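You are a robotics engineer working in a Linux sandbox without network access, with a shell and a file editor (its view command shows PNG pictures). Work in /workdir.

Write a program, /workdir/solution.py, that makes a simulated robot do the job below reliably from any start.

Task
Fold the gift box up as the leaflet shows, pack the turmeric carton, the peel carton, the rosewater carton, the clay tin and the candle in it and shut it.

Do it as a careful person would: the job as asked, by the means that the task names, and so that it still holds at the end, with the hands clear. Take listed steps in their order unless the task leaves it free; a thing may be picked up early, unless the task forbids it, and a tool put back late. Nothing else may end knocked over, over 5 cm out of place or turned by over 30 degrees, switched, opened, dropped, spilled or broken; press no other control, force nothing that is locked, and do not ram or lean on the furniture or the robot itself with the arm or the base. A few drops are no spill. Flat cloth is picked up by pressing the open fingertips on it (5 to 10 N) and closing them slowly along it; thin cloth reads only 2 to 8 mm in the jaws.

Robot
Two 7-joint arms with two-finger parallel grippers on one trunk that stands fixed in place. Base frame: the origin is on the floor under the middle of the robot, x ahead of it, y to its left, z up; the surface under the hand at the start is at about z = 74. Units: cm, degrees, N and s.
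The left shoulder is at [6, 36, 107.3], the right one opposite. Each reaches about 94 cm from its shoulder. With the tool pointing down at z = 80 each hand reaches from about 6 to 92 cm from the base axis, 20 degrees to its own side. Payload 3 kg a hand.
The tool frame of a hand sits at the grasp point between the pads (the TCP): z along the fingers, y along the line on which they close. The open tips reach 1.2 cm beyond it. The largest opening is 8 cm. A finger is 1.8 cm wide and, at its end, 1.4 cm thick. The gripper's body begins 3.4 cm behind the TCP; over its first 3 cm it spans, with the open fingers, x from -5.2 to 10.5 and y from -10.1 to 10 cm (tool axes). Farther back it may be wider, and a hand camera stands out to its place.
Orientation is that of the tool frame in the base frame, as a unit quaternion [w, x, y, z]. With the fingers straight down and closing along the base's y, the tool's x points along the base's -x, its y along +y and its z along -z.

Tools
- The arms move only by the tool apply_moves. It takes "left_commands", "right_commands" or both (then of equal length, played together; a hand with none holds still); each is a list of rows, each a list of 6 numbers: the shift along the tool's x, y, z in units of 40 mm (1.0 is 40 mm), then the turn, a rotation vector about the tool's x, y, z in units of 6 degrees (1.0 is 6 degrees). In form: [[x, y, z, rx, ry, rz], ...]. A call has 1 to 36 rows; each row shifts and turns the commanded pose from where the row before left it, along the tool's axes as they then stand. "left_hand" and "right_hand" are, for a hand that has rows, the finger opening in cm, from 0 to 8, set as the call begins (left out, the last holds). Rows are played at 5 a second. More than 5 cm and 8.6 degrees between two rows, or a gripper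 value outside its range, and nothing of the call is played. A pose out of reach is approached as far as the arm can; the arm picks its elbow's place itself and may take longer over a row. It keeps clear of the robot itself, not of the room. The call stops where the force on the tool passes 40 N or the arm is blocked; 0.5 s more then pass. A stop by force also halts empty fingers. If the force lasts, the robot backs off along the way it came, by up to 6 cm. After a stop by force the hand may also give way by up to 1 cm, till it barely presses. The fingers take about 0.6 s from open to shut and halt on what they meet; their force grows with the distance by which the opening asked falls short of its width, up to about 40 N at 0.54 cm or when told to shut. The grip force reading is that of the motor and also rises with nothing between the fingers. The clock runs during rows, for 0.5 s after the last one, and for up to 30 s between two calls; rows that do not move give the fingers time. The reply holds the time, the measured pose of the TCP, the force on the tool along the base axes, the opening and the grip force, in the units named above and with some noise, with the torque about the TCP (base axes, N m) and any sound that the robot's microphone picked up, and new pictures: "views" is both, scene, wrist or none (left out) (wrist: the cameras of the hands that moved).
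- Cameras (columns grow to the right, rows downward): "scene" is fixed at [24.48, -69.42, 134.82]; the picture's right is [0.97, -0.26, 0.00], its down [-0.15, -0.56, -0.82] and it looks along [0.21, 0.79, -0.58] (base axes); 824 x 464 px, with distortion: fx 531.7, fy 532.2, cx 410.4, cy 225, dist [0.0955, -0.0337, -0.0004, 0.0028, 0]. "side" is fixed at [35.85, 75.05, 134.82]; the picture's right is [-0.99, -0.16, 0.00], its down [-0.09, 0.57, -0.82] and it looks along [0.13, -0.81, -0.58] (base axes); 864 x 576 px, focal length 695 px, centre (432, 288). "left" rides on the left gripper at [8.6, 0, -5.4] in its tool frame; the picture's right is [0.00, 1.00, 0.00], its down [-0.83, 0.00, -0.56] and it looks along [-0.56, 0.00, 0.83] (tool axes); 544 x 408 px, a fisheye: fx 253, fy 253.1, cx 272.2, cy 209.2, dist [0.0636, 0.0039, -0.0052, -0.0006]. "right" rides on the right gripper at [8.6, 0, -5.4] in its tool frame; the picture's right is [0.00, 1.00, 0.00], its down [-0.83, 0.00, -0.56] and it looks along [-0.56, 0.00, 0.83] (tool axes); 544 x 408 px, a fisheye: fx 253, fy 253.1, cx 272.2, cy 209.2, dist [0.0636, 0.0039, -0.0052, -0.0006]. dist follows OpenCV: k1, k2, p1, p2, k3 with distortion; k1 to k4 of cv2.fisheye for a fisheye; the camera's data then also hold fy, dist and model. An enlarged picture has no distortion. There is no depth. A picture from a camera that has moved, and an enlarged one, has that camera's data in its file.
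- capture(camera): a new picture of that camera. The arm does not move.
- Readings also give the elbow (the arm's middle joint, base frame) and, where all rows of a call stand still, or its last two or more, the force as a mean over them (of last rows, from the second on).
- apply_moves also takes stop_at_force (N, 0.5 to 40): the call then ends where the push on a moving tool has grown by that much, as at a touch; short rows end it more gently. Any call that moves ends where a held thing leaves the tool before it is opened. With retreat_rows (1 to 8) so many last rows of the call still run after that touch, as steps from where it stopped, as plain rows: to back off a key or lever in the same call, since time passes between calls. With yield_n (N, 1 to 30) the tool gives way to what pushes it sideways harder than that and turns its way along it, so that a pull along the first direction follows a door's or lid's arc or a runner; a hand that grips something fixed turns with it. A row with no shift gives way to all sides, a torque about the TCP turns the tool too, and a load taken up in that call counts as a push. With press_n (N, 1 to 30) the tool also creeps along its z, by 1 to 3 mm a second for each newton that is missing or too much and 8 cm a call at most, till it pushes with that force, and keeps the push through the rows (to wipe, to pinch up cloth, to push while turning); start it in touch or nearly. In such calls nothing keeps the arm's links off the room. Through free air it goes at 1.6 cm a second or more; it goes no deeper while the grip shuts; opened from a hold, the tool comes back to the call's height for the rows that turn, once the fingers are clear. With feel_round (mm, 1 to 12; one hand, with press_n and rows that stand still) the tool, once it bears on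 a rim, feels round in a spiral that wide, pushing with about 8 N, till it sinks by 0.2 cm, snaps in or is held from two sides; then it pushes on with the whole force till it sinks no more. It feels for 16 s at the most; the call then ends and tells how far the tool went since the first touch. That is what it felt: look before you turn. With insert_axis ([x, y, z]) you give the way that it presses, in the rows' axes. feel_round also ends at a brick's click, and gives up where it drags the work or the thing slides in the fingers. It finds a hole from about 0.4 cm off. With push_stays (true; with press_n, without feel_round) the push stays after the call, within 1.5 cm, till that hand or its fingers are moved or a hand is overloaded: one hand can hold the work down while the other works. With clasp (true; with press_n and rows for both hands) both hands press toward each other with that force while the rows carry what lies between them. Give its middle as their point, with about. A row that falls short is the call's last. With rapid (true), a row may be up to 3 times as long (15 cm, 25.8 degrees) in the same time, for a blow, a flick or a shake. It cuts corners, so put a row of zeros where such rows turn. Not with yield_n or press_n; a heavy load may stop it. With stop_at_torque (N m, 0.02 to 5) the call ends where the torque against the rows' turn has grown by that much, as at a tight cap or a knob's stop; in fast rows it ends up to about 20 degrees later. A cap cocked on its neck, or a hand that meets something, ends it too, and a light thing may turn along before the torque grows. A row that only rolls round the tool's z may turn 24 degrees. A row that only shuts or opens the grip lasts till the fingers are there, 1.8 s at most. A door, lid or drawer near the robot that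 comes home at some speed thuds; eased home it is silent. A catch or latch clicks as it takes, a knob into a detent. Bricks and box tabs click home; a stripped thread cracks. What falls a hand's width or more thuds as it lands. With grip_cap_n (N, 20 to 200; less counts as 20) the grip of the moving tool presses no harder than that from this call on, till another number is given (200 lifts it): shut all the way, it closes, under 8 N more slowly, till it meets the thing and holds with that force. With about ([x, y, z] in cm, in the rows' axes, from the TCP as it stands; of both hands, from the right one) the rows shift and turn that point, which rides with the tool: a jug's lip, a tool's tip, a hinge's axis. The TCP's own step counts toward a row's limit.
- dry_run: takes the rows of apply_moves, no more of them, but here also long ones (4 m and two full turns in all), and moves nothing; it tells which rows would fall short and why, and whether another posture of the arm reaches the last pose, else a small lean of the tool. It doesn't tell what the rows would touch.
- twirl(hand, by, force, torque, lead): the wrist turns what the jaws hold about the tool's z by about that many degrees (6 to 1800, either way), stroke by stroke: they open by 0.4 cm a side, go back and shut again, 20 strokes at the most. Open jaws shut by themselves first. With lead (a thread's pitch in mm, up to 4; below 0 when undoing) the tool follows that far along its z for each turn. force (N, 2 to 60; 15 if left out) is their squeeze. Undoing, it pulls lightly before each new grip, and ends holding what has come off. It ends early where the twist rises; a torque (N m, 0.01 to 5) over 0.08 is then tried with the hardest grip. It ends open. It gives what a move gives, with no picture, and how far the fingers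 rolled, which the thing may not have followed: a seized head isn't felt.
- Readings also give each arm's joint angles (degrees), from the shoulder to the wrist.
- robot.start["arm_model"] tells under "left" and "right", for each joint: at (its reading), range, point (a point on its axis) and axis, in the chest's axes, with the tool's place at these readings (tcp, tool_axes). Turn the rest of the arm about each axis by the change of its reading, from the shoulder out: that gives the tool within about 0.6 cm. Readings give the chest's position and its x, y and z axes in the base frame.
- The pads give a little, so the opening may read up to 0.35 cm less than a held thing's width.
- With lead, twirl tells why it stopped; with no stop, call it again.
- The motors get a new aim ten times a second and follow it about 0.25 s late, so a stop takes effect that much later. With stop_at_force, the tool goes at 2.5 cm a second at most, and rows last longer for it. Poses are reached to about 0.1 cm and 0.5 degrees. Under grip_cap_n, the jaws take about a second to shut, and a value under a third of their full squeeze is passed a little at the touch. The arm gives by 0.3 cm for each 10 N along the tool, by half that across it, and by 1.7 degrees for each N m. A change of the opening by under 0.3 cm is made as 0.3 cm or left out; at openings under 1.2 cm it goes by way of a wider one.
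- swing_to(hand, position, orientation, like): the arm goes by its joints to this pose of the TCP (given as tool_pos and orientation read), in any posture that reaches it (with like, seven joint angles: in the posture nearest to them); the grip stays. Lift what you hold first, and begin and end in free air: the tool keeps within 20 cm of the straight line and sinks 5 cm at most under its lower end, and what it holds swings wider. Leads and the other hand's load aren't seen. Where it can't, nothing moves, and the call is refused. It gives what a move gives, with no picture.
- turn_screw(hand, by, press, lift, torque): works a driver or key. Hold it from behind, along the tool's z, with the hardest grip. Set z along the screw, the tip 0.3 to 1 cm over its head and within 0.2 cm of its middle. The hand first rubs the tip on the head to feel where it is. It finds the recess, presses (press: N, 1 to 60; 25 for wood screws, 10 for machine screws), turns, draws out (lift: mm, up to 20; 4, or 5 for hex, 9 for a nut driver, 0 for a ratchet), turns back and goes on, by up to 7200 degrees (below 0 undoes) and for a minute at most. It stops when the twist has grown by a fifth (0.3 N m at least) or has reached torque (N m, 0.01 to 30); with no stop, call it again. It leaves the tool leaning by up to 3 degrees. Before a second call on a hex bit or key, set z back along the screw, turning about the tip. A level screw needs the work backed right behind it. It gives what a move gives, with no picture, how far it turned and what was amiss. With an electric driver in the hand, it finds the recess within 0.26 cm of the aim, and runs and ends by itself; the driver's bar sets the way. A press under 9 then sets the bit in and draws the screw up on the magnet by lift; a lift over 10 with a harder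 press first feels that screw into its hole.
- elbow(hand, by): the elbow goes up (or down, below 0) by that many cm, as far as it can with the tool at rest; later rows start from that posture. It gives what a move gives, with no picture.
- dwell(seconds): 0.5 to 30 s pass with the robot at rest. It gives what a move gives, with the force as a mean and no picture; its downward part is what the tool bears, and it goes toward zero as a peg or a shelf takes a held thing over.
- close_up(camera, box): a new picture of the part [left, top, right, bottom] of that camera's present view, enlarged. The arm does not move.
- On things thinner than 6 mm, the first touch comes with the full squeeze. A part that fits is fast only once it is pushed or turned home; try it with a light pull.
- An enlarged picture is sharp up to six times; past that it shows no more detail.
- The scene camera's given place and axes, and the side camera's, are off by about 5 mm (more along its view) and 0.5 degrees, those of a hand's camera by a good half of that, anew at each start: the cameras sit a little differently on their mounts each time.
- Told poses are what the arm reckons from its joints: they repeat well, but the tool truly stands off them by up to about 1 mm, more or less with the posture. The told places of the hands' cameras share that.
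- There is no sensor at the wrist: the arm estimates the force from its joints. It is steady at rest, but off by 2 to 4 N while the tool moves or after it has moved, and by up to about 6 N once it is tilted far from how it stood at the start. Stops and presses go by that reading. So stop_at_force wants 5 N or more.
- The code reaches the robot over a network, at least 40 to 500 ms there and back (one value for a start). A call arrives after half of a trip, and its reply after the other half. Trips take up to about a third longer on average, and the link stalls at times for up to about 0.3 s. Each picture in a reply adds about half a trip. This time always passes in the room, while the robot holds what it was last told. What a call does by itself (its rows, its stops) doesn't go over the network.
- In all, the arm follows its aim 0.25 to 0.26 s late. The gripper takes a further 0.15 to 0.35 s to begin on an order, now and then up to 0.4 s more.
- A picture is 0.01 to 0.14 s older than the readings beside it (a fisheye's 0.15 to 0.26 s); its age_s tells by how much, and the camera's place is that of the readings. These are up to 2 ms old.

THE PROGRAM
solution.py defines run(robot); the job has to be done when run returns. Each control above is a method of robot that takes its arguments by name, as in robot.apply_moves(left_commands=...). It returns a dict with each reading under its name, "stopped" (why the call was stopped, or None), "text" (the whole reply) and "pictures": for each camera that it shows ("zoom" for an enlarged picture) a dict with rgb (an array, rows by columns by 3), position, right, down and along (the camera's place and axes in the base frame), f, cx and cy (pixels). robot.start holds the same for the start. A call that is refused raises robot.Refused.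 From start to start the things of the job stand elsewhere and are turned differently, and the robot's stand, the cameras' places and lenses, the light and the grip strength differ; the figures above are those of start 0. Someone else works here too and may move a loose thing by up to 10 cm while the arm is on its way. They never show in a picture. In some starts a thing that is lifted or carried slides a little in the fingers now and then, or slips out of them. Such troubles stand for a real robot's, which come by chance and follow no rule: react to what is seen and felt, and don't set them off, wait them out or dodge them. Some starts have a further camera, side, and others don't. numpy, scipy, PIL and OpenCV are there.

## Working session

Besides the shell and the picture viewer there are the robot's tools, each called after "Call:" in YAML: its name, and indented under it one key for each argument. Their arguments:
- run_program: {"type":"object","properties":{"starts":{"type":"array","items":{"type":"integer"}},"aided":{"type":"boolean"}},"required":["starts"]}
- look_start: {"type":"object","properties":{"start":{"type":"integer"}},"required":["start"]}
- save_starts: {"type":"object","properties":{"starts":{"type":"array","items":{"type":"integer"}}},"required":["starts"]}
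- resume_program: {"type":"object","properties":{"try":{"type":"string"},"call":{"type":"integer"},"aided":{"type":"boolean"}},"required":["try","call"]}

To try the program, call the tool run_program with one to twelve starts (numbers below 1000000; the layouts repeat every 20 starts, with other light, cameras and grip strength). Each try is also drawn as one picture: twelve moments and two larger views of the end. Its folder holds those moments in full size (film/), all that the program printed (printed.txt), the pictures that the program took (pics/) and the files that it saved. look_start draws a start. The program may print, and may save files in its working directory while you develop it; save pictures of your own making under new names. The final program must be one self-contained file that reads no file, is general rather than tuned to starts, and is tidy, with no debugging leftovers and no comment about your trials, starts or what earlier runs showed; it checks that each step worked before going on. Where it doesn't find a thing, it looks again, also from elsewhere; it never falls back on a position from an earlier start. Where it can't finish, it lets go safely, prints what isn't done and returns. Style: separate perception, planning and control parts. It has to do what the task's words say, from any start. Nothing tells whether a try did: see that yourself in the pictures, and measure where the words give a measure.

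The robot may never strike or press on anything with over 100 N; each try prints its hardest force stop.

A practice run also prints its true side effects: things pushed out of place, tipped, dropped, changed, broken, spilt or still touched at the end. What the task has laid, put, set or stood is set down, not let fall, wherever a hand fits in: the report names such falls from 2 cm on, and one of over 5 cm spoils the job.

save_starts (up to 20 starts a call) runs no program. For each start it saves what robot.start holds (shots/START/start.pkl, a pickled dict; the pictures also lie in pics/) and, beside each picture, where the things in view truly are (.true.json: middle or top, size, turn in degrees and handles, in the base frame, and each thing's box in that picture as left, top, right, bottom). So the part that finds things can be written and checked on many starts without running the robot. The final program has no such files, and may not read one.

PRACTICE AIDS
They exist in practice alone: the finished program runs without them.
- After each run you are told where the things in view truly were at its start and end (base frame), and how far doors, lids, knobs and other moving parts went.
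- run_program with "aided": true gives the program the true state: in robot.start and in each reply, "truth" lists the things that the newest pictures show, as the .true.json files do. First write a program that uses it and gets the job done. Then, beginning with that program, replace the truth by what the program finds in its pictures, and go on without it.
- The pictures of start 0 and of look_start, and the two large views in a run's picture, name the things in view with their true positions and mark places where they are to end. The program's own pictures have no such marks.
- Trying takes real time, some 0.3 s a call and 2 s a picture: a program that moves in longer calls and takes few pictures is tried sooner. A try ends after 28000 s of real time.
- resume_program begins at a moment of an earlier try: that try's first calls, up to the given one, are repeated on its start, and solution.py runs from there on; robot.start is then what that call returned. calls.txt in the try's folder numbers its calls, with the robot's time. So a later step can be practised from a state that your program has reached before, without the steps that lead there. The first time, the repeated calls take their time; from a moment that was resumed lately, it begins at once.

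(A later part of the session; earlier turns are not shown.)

View /workdir/v/a.png

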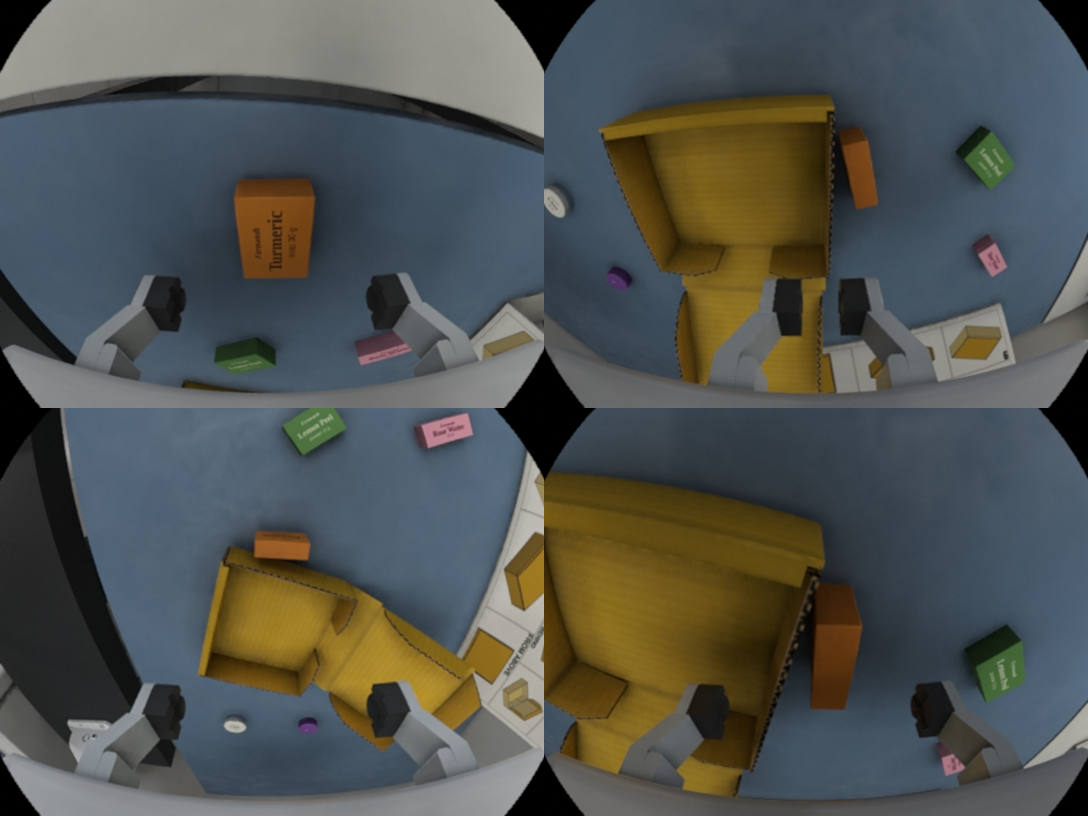

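```bash
cd /workdir && ls && wc -l src/*.py && cp -r src src_068 && cat src/a_head.py src/b_see.py
```

```text
__pycache__
build.sh
dev
dv.sh
lg
log.sh
mk.sh
mont.py
pics
rect0.py
runs
shots
solution.py
src
src_056
src_058
src_061
start0
v
  151 src/a_head.py
  402 src/b_see.py
  389 src/c_plan.py
   98 src/d_arms.py
  586 src/e_job.py
 1626 total
"""Fold a die-cut gift box, pack five things into it and shut it.

Lengths are in cm, angles in degrees, forces in N. The box frame has its origin
on the table under the middle of the box's floor, u toward the lid, v to the
left of that and z up. A side s is +1 for the left and -1 for the right.
"""
import contextlib
import math
import re
from collections import namedtuple

import cv2
import numpy as np
from scipy import ndimage
from scipy.optimize import least_squares
from scipy.spatial.transform import Rotation

# ======================================================================= geometry

TABLE_Z = 74.0
HAND = {1: "left", -1: "right"}
U, V, UP = np.eye(3)


class Failed(Exception):
    """A step did not work."""


def sin(deg):
    return math.sin(math.radians(deg))


def cos(deg):
    return math.cos(math.radians(deg))


def wrap(deg, period=360):
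    return (deg + period / 2) % period - period / 2


def unit(vector):
    vector = np.asarray(vector, float)
    return vector / np.linalg.norm(vector)


def turn(axis, deg):
    """Rotation matrix about an axis."""
    return cv2.Rodrigues(unit(axis) * math.radians(deg))[0]


def rotation_vector(R):
    return np.degrees(Rotation.from_matrix(R).as_rotvec())


def axes(z, x):
    """Orientation with this z axis and the x axis nearest to x."""
    z = unit(z)
    x = unit(x - z * (x @ z))
    return np.column_stack([x, np.cross(z, x), z])


def lean(toward, deg):
    """Direction of fingers that point down while the wrist leans toward a side."""
    return -UP * cos(deg) - unit(toward) * sin(deg)


class Frame:
    """A place and heading on the table."""

    def __init__(self, x, y, heading, z=TABLE_Z):
        self.x, self.y, self.heading = x, y, wrap(heading)
        self.origin = np.array([x, y, z], float)
        self.R = turn(UP, heading)

    def world(self, points):
        return self.origin + np.asarray(points, float) @ self.R.T

    def local(self, points):
        return (np.asarray(points, float) - self.origin) @ self.R

    def offset(self, other):
        """How far and by how many degrees another frame stands off this one."""
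        return math.hypot(other.x - self.x, other.y - self.y), abs(wrap(other.heading - self.heading))

    def tool(self, point, fingers, closing, camera, spot=(0, 0, 1.2)):
        """Tool pose that puts a spot of the hand at a point of this frame.

        The fingers point along `fingers` and close along `closing`, the hand's
        camera stands on the side `camera`. The spot is measured from the TCP
        toward the camera, along `closing` and along the fingers.
        """
        z = unit(fingers)
        y = unit(closing - z * (closing @ z))
        x = np.cross(y, z)
        if x @ camera < 0:
            x = -x
        tcp = np.asarray(point, float) - spot[0] * x - spot[1] * y - spot[2] * z
        return self.world(tcp), axes(self.R @ z, self.R @ x)


# The blank. Each panel: name, parent, a point of its crease, the direction in
# which it lies from the crease when flat, and its outline (u, v) when flat.
CARD = 0.3
HALF_U, HALF_V = 7.4, 8.15
SIDE_HEIGHT, EAR_U = 4.82, 7.06
BACK_HEIGHT, LID_LENGTH, FLAP_LENGTH = 4.8, 13.78, 4.0
WING_V, WING_WIDTH = 7.7, 4.05


def both_sides(half):
    return half + [(u, -v) for u, v in reversed(half)]


def side_panels(s):
    def on_side(outline):
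        return [(u, s * v) for u, v in outline]

    name = HAND[s]
    return [
        (f"{name} side", "floor", (0, s * HALF_V), s * V,
         on_side([(-7.06, 8.15), (7.06, 8.15), (7.06, 12.97), (-7.06, 12.97)])),
        (f"{name} front ear", f"{name} side", (-EAR_U, 0), -U,
         on_side([(-7.06, 8.5), (-7.06, 12.77), (-11.0, 12.77), (-13.06, 11.77), (-13.06, 8.5)])),
        (f"{name} back ear", f"{name} side", (EAR_U, 0), U,
         on_side([(7.06, 8.5), (7.06, 12.77), (10.55, 12.77), (12.58, 11.77), (12.58, 8.5)])),
        (f"{name} wing", "lid", (0, s * WING_V), s * V,
         on_side([(12.7, 7.7), (13.2, 8.8), (14.0, 9.7), (15.1, 10.55), (17.2, 11.75), (23.8, 11.75), (25.3, 7.7)])),
    ]


PANELS = [
    ("floor", None, None, None, both_sides([(-7.4, 8.15), (7.4, 8.15)])),
    ("front wall", "floor", (-7.4, 0), -U, both_sides([(-12.26, 8.2), (-7.4, 8.2)])),
    ("wall top", "front wall", (-12.26, 0), -U, both_sides([(-12.85, 7.9), (-12.26, 7.9)])),
    ("inner wall", "wall top", (-12.85, 0), -U,
     both_sides([(-17.45, 2.8), (-17.77, 3.1), (-17.77, 6.0), (-17.45, 6.3), (-17.45, 7.6), (-12.85, 7.9)])),
    ("back wall", "floor", (7.4, 0), U, both_sides([(7.4, 8.2), (12.2, 8.2)])),
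    ("lid", "back wall", (12.2, 0), U, both_sides([(12.2, 7.8), (25.98, 7.8)])),
    ("flap", "lid", (25.98, 0), U, both_sides([(25.98, 7.3), (30.0, 6.1)])),
] + side_panels(1) + side_panels(-1)

# The things to pack, in their order. A slot is the place (u, v) in the box and
# the heading there of the thing's long side; the fingers close across that.
Thing = namedtuple("Thing", "name length width height round hue saturation slot")
THINGS = [
    Thing("turmeric carton", 5.4, 3.6, 1.8, False, (12, 34.5), (0.45, 1), (-2.75, 3.05, 0)),
    Thing("peel carton", 5.0, 3.4, 1.8, False, (72, 140), (0.2, 1), (3.3, 3.05, 0)),
    Thing("rosewater carton", 6.2, 2.4, 1.8, False, (315, 368), (0.14, 0.62), (0.6, -3.0, 90)),
    Thing("clay tin", 4.2, 4.2, 1.7, True, (0, 360), (0, 0.17), (-3.35, -2.9, 0)),
    Thing("candle", 3.7, 3.7, 1.6, True, (250, 305), (0.25, 1), (4.3, -2.9, 0)),
]


# ===================================================================== perception


def white_balanced(rgb):
    """Take the camera's colour cast out, with the blue table as the reference."""
    red, green, blue = np.moveaxis(cv2.blur(rgb, (5, 5)), 2, 0)
    table = (blue > 1.12 * red) & (green > 1.03 * red) & (blue > 1.03 * green) & (blue > 40)
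    if table.mean() < 0.03:
        return rgb
    gain = np.array([0.71, 0.85, 1.0]) / np.median(rgb[table], 0)
    return rgb * np.clip(gain / gain[1], 0.8, 1.25).astype(np.float32)


class View:
    """A picture of a hand camera, with what is known of the camera's place."""

    def __init__(self, hand, picture, mount_error):
        self.hand = hand
        self.told_position = np.array(picture["position"], float)
        self.told_axes = np.array([picture["right"], picture["down"], picture["along"]], float)
        self.focal = np.array([picture["f"], picture["fy"]])
        self.centre = np.array([picture["cx"], picture["cy"]])
        self.distortion = [*picture["dist"][::-1], 1]
        self.mount(mount_error)
        rgb = white_balanced(picture["rgb"].astype(np.float32))
        self.yellow = (rgb[..., 0] + rgb[..., 1]) / 2 - rgb[..., 2]
        self.hsv = cv2.cvtColor(cv2.GaussianBlur(rgb, (0, 0), 0.7) / 255, cv2.COLOR_RGB2HSV)
        self.card = self.colour((34.5, 58), (0.5, 1))
        self.table = self.colour((185, 235), (0.17, 0.7))

    def colour(self, hues, saturations):
        hue, saturation, value = np.moveaxis(self.hsv, 2, 0)
        return (((hue - hues[0]) % 360 <= hues[1] - hues[0]) & (value > 0.07)
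                & (saturation >= saturations[0]) & (saturation <= saturations[1]))

    def mount(self, error):
        """Take in the camera's shift and turn on its mount, in its own axes."""
        self.position = self.told_position + error[:3] @ self.told_axes
        self.axes = cv2.Rodrigues(np.radians(error[3:]))[0] @ self.told_axes

    def project(self, points):
        ray = (points - self.position) @ self.axes.T
        radius = np.hypot(ray[..., 0], ray[..., 1]) + 1e-9
        angle = np.arctan2(radius, ray[..., 2])
        bent = angle * np.polyval(self.distortion, np.minimum(angle, 1.4) ** 2)
        return self.centre + self.focal * ray[..., :2] * (bent / radius)[..., None]

    def ground(self, pixel, z):
        """Where the ray of a pixel meets the height z, or None if it runs too flat."""
        offset = (pixel - self.centre) / self.focal
        bent = angle = np.linalg.norm(offset) + 1e-9
        for _ in range(5):
            angle = bent / np.polyval(self.distortion, angle**2)
        ray = np.array([*(offset / bent * math.sin(angle)), math.cos(angle)]) @ self.axes
        return self.position + ray * (z - self.position[2]) / ray[2] if ray[2] < -0.3 else None

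    @staticmethod
    def sample(layer, pixels):
        """Values of a picture-sized array at pixels, zero outside of it."""
        values = ndimage.map_coordinates(layer.astype(np.float32), pixels.reshape(-1, 2).T[::-1], order=1)
        return values.reshape(pixels.shape[:-1])


class Blank:
    """Jointed model of the box. A state maps x, y, heading and each crease to its value."""

    CREASES = [panel[0] for panel in PANELS[1:]]

    def __init__(self, spacing=0.45, face_spacing=1.6):
        points, tangents, self.rings, self.spans = [], [], [], {}
        for name, _, _, _, outline in PANELS:
            first, corners = len(points), np.array(outline, np.float32)
            ring, along = [], []
            for a, b in zip(corners, np.roll(corners, -1, 0)):
                count = max(1, round(np.linalg.norm(b - a) / spacing))
                ring += [a] + [a + (b - a) * (k + 0.5) / count for k in range(count)]
                along += [(0, 0)] + [unit(b - a)] * count
            for z in (0, CARD):
                self.rings.append(np.arange(len(ring)) + len(points))
                points += [(*p, z) for p in ring]
                tangents += [(*t, 0) for t in along]
            us, vs = (np.arange(low + face_spacing / 2, high, face_spacing)
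                      for low, high in zip(corners.min(0), corners.max(0)))
            face = [(u, v, CARD / 2) for u in us for v in vs
                    if cv2.pointPolygonTest(corners, (float(u), float(v)), False) > 0]
            points += face
            tangents += [(0, 0, 0)] * len(face)
            self.spans[name] = slice(first, len(points))
        self.flat, self.tangents = np.array(points, float), np.array(tangents, float)
        self.on_edge = self.tangents.any(1)
        self.on_face = self.flat[:, 2] == CARD / 2

    @classmethod
    def flat_state(cls, frame):
        return {"x": frame.x, "y": frame.y, "heading": frame.heading, **dict.fromkeys(cls.CREASES, 0.0)}

    def points(self, state, flat=None):
        """The model's points in the base frame."""
        flat = self.flat if flat is None else flat
        result = np.empty_like(flat)
        placed = {"floor": (turn(UP, state["heading"]), np.array([state["x"], state["y"], TABLE_Z]))}
        for name, parent, crease, outward, _ in PANELS[1:]:
            R, shift = placed[parent]
            fold, pivot = turn((outward[1], -outward[0], 0), state[name]), np.array([*crease, CARD / 2])
            placed[name] = R @ fold, shift + R @ (pivot - fold @ pivot)
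        for name, (R, shift) in placed.items():
            result[self.spans[name]] = flat[self.spans[name]] @ R.T + shift
        return result

    def cover(self, view, pixels, scale=1):
        """Mask of where the model stands in a view."""
        mask = np.zeros(np.array(view.card.shape) * scale, np.uint8)
        fixed = np.round(((pixels + 0.5) * scale - 0.5) * 16).astype(np.int32)
        for low, high in zip(self.rings[::2], self.rings[1::2]):
            rim = np.stack([fixed[low], fixed[high], np.roll(fixed[high], 1, 0), np.roll(fixed[low], 1, 0)], 1)
            for quad in rim:
                cv2.fillConvexPoly(mask, quad, 1, shift=4)
            cv2.fillPoly(mask, [fixed[high]], 1, shift=4)
        return mask

    def outline(self, view, state):
        """Model points on the silhouette: their numbers, pixels and outward normals."""
        pixels = view.project(self.points(state))
        along = view.project(self.points(state, self.flat + 0.1 * self.tangents)) - pixels
        length = np.linalg.norm(along, axis=1)
        normals = along[:, ::-1] * (1, -1) / np.maximum(length, 1e-9)[:, None]
        mask = self.cover(view, pixels, 3)

        def covered(reaches):
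            rays = pixels[:, None] + normals[:, None] * reaches[:, None]
            return view.sample(mask, (rays + 0.5) * 3 - 0.5).max(1) > 0.5

        ahead, behind = covered(np.array([0.6, 2, 3.5])), covered(np.array([-0.6, -2, -3.5]))
        normals[ahead] *= -1
        inside = np.all((pixels > 3) & (pixels < np.array(view.card.shape[::-1]) - 4), 1)
        keep = np.flatnonzero((ahead != behind) & inside & self.on_edge & (length > 0.08))
        return keep, pixels[keep], normals[keep]

    def misfit(self, views, state):
        """Share of the silhouette that the pictures contradict."""
        wrong, seen = 0, 1
        for view in views:
            mask = self.cover(view, view.project(self.points(state)))
            stray, _ = ndimage.label(view.card & (cv2.dilate(mask, np.ones((3, 3))) == 0))
            at_box, at_table = (stray[cv2.dilate(area, np.ones((5, 5))) > 0] for area in (mask, np.uint8(view.table)))
            wrong += np.sum(np.isin(stray, np.intersect1d(at_box, at_table)) & (stray > 0))  # not the leaflet's print
            wrong += np.sum(view.table & (cv2.erode(mask, np.ones((5, 5))) > 0))
            seen += np.sum(view.card & (mask > 0))
        return wrong / seen if seen > 500 else np.inf

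    def likely_places(self, views, state, xs, ys, headings, count):
        """The states, among these places of the box, that cover most card and least table."""
        shape = self.points({**state, "x": 0, "y": 0, "heading": 0})[self.on_face][::3]
        shifts = np.array([(x, y, 0) for x in xs for y in ys], float)
        found = []
        for heading in headings:
            points = shape @ turn(UP, heading).T + shifts[:, None]
            score = sum(view.sample(view.card * 1.0 - view.table, view.project(points)).sum(1) for view in views)
            x, y, _ = shifts[score.argmax()]
            found.append((score.max(), {**state, "x": x, "y": y, "heading": heading}))
        return [place for _, place in sorted(found, key=lambda entry: -entry[0])[:count]]


def find_edges(view, pixels, normals, reach):
    """How far along each normal the card gives way to the table (nan where it doesn't)."""
    steps = np.arange(-reach - 3, reach + 3.1, 0.5)
    rays = pixels[:, None] + normals[:, None] * steps[:, None]
    yellow, card, table = (view.sample(layer, rays) for layer in (view.yellow, view.card, view.table))
    middle = (yellow[:, :-12] + yellow[:, 12:]) / 2
    before, after = yellow[:, 6:-6], yellow[:, 7:-5]
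    crossing = (before >= middle) & (after < middle) & (card[:, :-12] > 0.6) & (table[:, 12:] > 0.6)
    place = steps[6:-6] + 0.5 * (before - middle) / np.maximum(before - after, 1e-6)
    place = np.where(crossing, place, np.inf)
    nearest = np.take_along_axis(place, np.abs(place).argmin(1)[:, None], 1)[:, 0]
    return np.where(np.isfinite(nearest), nearest, np.nan)


class Fitter:
    """Fits the box, and if asked the cameras' mounts, to its silhouettes on the table."""

    MOUNT_SPREAD = np.array([0.3, 0.3, 0.3, 0.35, 0.35, 0.35])
    PIXEL_SPREAD = 1.5

    def __init__(self):
        self.blank = Blank()
        self.mounts = {hand: np.zeros(6) for hand in HAND.values()}

    def fit(self, views, state, spread, reaches=(14, 8, 4, 3, 2), calibrate=False):
        """Refine the values of a state that spread names, each known to about that much."""
        names = list(spread)
        hands = list(self.mounts) if calibrate else []
        start = np.concatenate([[state[name] for name in names]] + [np.zeros(6) for _ in hands])
        trust = 1.0 / np.concatenate([list(spread.values())] + [self.MOUNT_SPREAD for _ in hands]) ** 2

        def adopt(values):
            for k, hand in enumerate(hands):
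                self.mounts[hand] = values[len(names) + 6 * k:][:6]
            for view in views:
                view.mount(self.mounts[view.hand])
            return {**state, **dict(zip(names, values))}

        def errors(values, matches):
            points = self.blank.points(adopt(values))
            return np.concatenate([((view.project(points[numbers]) - edges) * normals).sum(1)
                                   for view, numbers, edges, normals in matches])

        values = start
        for reach in reaches:
            matches = []
            for view in views:
                numbers, pixels, normals = self.blank.outline(view, adopt(values))
                gap = find_edges(view, pixels, normals, reach)
                found = np.isfinite(gap)
                matches.append((view, numbers[found], (pixels + normals * gap[:, None])[found], normals[found]))
            error = errors(values, matches)
            slope = np.column_stack([(errors(values + 0.01 * e, matches) - error) / 0.01
                                     for e in np.eye(len(values))])
            step = np.zeros(len(values))
            for _ in range(4):
                weight = 1 / (1 + ((error + slope @ step) / (0.3 * reach)) ** 2) / self.PIXEL_SPREAD**2
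                step = -np.linalg.solve(slope.T @ (slope * weight[:, None]) + np.diag(trust),
                                        slope.T @ (error * weight) + (values - start) * trust)
            values = values + step
        return adopt(values)


def thing_corners(thing, frame, top_only=False):
    """Points whose convex hull is the thing, standing at a frame."""
    if thing.round:
        ring = [(cos(a) * thing.width / 2, sin(a) * thing.width / 2) for a in range(0, 360, 15)]
    else:
        ring = [(a * thing.length / 2, b * thing.width / 2) for a in (-1, -0.5, 0, 0.5, 1) for b in (-1, 0, 1)]
    return frame.world([(u, v, z) for u, v in ring for z in (0, thing.height)[top_only:]])


def locate_thing(view, thing, base=TABLE_Z):
    """Frame of a thing that lies flat at the height base, or None if the view doesn't show it so."""
    directions = np.array([(cos(a), sin(a)) for a in range(0, 360, 15)]).T
    white = thing.saturation[0] == 0  # its shaded wall hardly differs from the table
    mask = view.colour(thing.hue, thing.saturation).astype(np.uint8)
    mask = cv2.morphologyEx(cv2.morphologyEx(mask, cv2.MORPH_OPEN, np.ones((3, 3))), cv2.MORPH_CLOSE, np.ones((3, 3)))
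    count, labels, stats, centres = cv2.connectedComponentsWithStats(mask)
    found = []
    for label in range(1, count):
        area = stats[label, cv2.CC_STAT_AREA]
        middle = view.ground(centres[label], base + 0.7 * thing.height) if area > 60 else None
        if middle is None:
            continue
        expected = cv2.contourArea(cv2.convexHull(
            view.project(thing_corners(thing, Frame(*middle[:2], 0, base))).astype(np.float32)))
        if not 0.4 < area / expected < 1.8:
            continue
        blob = (labels == label).astype(np.uint8)
        around = cv2.dilate(blob, np.ones((13, 13))) > cv2.dilate(blob, np.ones((7, 7)))
        if np.mean((view.table | view.card)[around]) < 0.4:
            continue
        if white:
            value = view.hsv[..., 2]
            blob &= value > 0.72 * np.percentile(value[blob > 0], 85)
        extent = (np.argwhere(blob)[:, ::-1] @ directions).max(0)

        def errors(place):
            error = (view.project(thing_corners(thing, Frame(*place, base), white)) @ directions).max(0) - extent
            return error - np.clip(error.mean(), -0.5, 2)  # blurred edges shrink the blob all round

        fit = min((least_squares(errors, [*middle[:2], heading], loss="soft_l1", x_scale=[1, 1, 20], max_nfev=15)
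                   for heading in ([0] if thing.round else [0, 60, 120])), key=lambda result: result.cost)
        misfit = np.abs(fit.fun).mean() / math.sqrt(expected)
        if misfit < 0.05:
            found.append((misfit, Frame(*fit.x, base)))
    return min(found, key=lambda entry: entry[0])[1] if found else None


class Eyes:
    """What the hand cameras have shown of the box, the things and the table."""

    GRID = np.stack([*np.meshgrid(np.arange(18.0, 90), np.arange(-55.0, 56), indexing="ij"),
                     np.full((72, 111), TABLE_Z)], -1)
    PLACE_SPREAD = {"x": 2, "y": 2, "heading": 5}
    GOOD_FIT, POOR_FIT = 0.02, 0.08

    def __init__(self, robot):
        self.robot = robot
        self.fitter = Fitter()
        self.blank = self.fitter.blank
        self.state = None
        self.things = {}
        self.bare = np.zeros(self.GRID.shape[:2], bool)
        self.stand = np.zeros((0, 3))

    @property
    def box(self):
        return Frame(self.state["x"], self.state["y"], self.state["heading"])

    def view(self, s):
        hand = HAND[s]
        return View(hand, self.robot.capture(camera=hand)["pictures"][hand], self.fitter.mounts[hand])

    def best_fit(self, views, states, spread):
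        fits = [self.fitter.fit(views, state, spread) for state in states]
        return min(((self.blank.misfit(views, state), state) for state in fits), key=lambda entry: entry[0])

    def find_blank(self, views):
        """Find the flat blank anywhere on the table and calibrate the cameras on it; tells whether it did."""
        places = self.blank.likely_places(views[:2], Blank.flat_state(Frame(0, 0, 0)), np.arange(26, 70, 2),
                                          np.arange(-30, 31, 2), np.arange(-180, 180, 8), 8)
        _, state = self.best_fit(views[:2], places, self.PLACE_SPREAD)
        state = self.fitter.fit(views, state, self.PLACE_SPREAD, (8, 4, 3, 2, 2, 2), calibrate=True)
        self.state = state if self.blank.misfit(views, state) < self.GOOD_FIT else None
        return self.state is not None

    def expect(self, frame):
        """Take note that the box, with what is in it, has been moved to a frame."""
        for thing, place in self.things.items():
            if self.in_box(place.origin):
                x, y, z = frame.world(self.box.local(place.origin))
                self.things[thing] = Frame(x, y, place.heading + frame.heading - self.box.heading, z)
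        self.state.update(x=frame.x, y=frame.y, heading=frame.heading)

    def loose_creases(self):
        """The creases that have been folded, each with how far it may have crept."""
        return {name: 4 for name in Blank.CREASES if abs(self.state[name]) > 5}

    def follow_box(self, views, shapes=({},)):
        """Update the box. Shapes lists likely angles of the creases that may have changed, best first."""
        spread = {**self.PLACE_SPREAD, **self.loose_creases(), **{name: 25 for shape in shapes for name in shape}}
        states = [{**self.state, **shape} for shape in shapes]
        misfit, state = self.best_fit(views, states[:1], spread)
        if misfit > self.GOOD_FIT / 5:
            misfit, state = self.best_fit(views, [state] + states[1:], spread)
        if misfit > self.GOOD_FIT:
            near = np.arange(-13, 13.1, 1.3)
            places = [place for old in states for place in self.blank.likely_places(
                views, old, old["x"] + near, old["y"] + near, old["heading"] + np.arange(-42, 43, 6), 2)]
            misfit, state = self.best_fit(views, [state] + places, spread)
        if misfit > self.POOR_FIT:
            raise Failed("the box does not look as it should")
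        self.expect(Frame(state["x"], state["y"], state["heading"]))
        self.state = state

    def box_stayed(self, view):
        """Whether a close view shows the box where it is thought to be."""
        state = self.fitter.fit([view], self.state, {"x": 1, "y": 1, "heading": 2, **self.loose_creases()}, (12, 6, 3))
        seen = Frame(state["x"], state["y"], state["heading"])
        shift, twist = self.box.offset(seen)
        return self.blank.misfit([view], state) < self.POOR_FIT and shift < 0.6 and twist < 2

    def in_box(self, point):
        return np.all(np.abs(self.box.local(point)[:2]) < (HALF_U, HALF_V))

    def sighting(self, views, thing):
        """A thing's place from the nearest of the views that show it, or None."""
        found = []
        for view in views:
            place = locate_thing(view, thing)
            if place and self.in_box(place.origin):
                place = locate_thing(view, thing, TABLE_Z + CARD)
            if place:
                found.append((np.linalg.norm(place.origin - view.position), place))
        return min(found, key=lambda entry: entry[0])[1] if found else None

    def find_thing(self, views, thing):
        """Update a thing's place; tells whether the views showed it."""
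        place = self.sighting(views, thing)
        if place:
            self.things[thing] = place
        return place is not None

    def follow_things(self, views):
        """Take note of things that have been pushed about on the table."""
        for thing, last in self.things.items():
            place = self.sighting(views, thing)
            if place and 2 < last.offset(place)[0] < 14 and not self.in_box(place.origin):
                self.things[thing] = place

    def map_table(self, views):
        """Note where the table is bare, and take what stands at its far end for a leaning board."""
        for view in views:
            self.bare |= view.sample(view.table, view.project(self.GRID)) > 0.5
        loose = np.vstack([self.blank.points(self.state)] + [thing_corners(*entry) for entry in self.things.items()])
        top = ndimage.binary_closing(self.bare | (self.distances(loose) < 1.2), iterations=2, border_value=1)
        taken = ~top & (self.GRID[..., 0] > 64)
        height = 1.55 * ndimage.distance_transform_edt(taken)
        self.stand = (self.GRID + height[..., None] * UP)[taken & (height < 28)]

    @classmethod
    def distances(cls, points):
        """For each cell of the grid, how far it lies from the nearest of these points, seen from above."""
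        free = np.ones(cls.GRID.shape[:2], bool)
        cells = np.clip(np.round(points[:, :2] - cls.GRID[0, 0, :2]).astype(int), 0, np.array(free.shape) - 1)
        free[cells[:, 0], cells[:, 1]] = False
        return ndimage.distance_transform_edt(free)

    def obstacles(self, without=None):
        """Points on everything known to stand on the table."""
        points = [self.stand] + [thing_corners(*entry) for entry in self.things.items() if entry[0] != without]
        if self.state:
            box = self.blank.points(self.state)
            points.append(box[box[:, 2] > TABLE_Z + 0.5][::2])
        return np.vstack(points)
```

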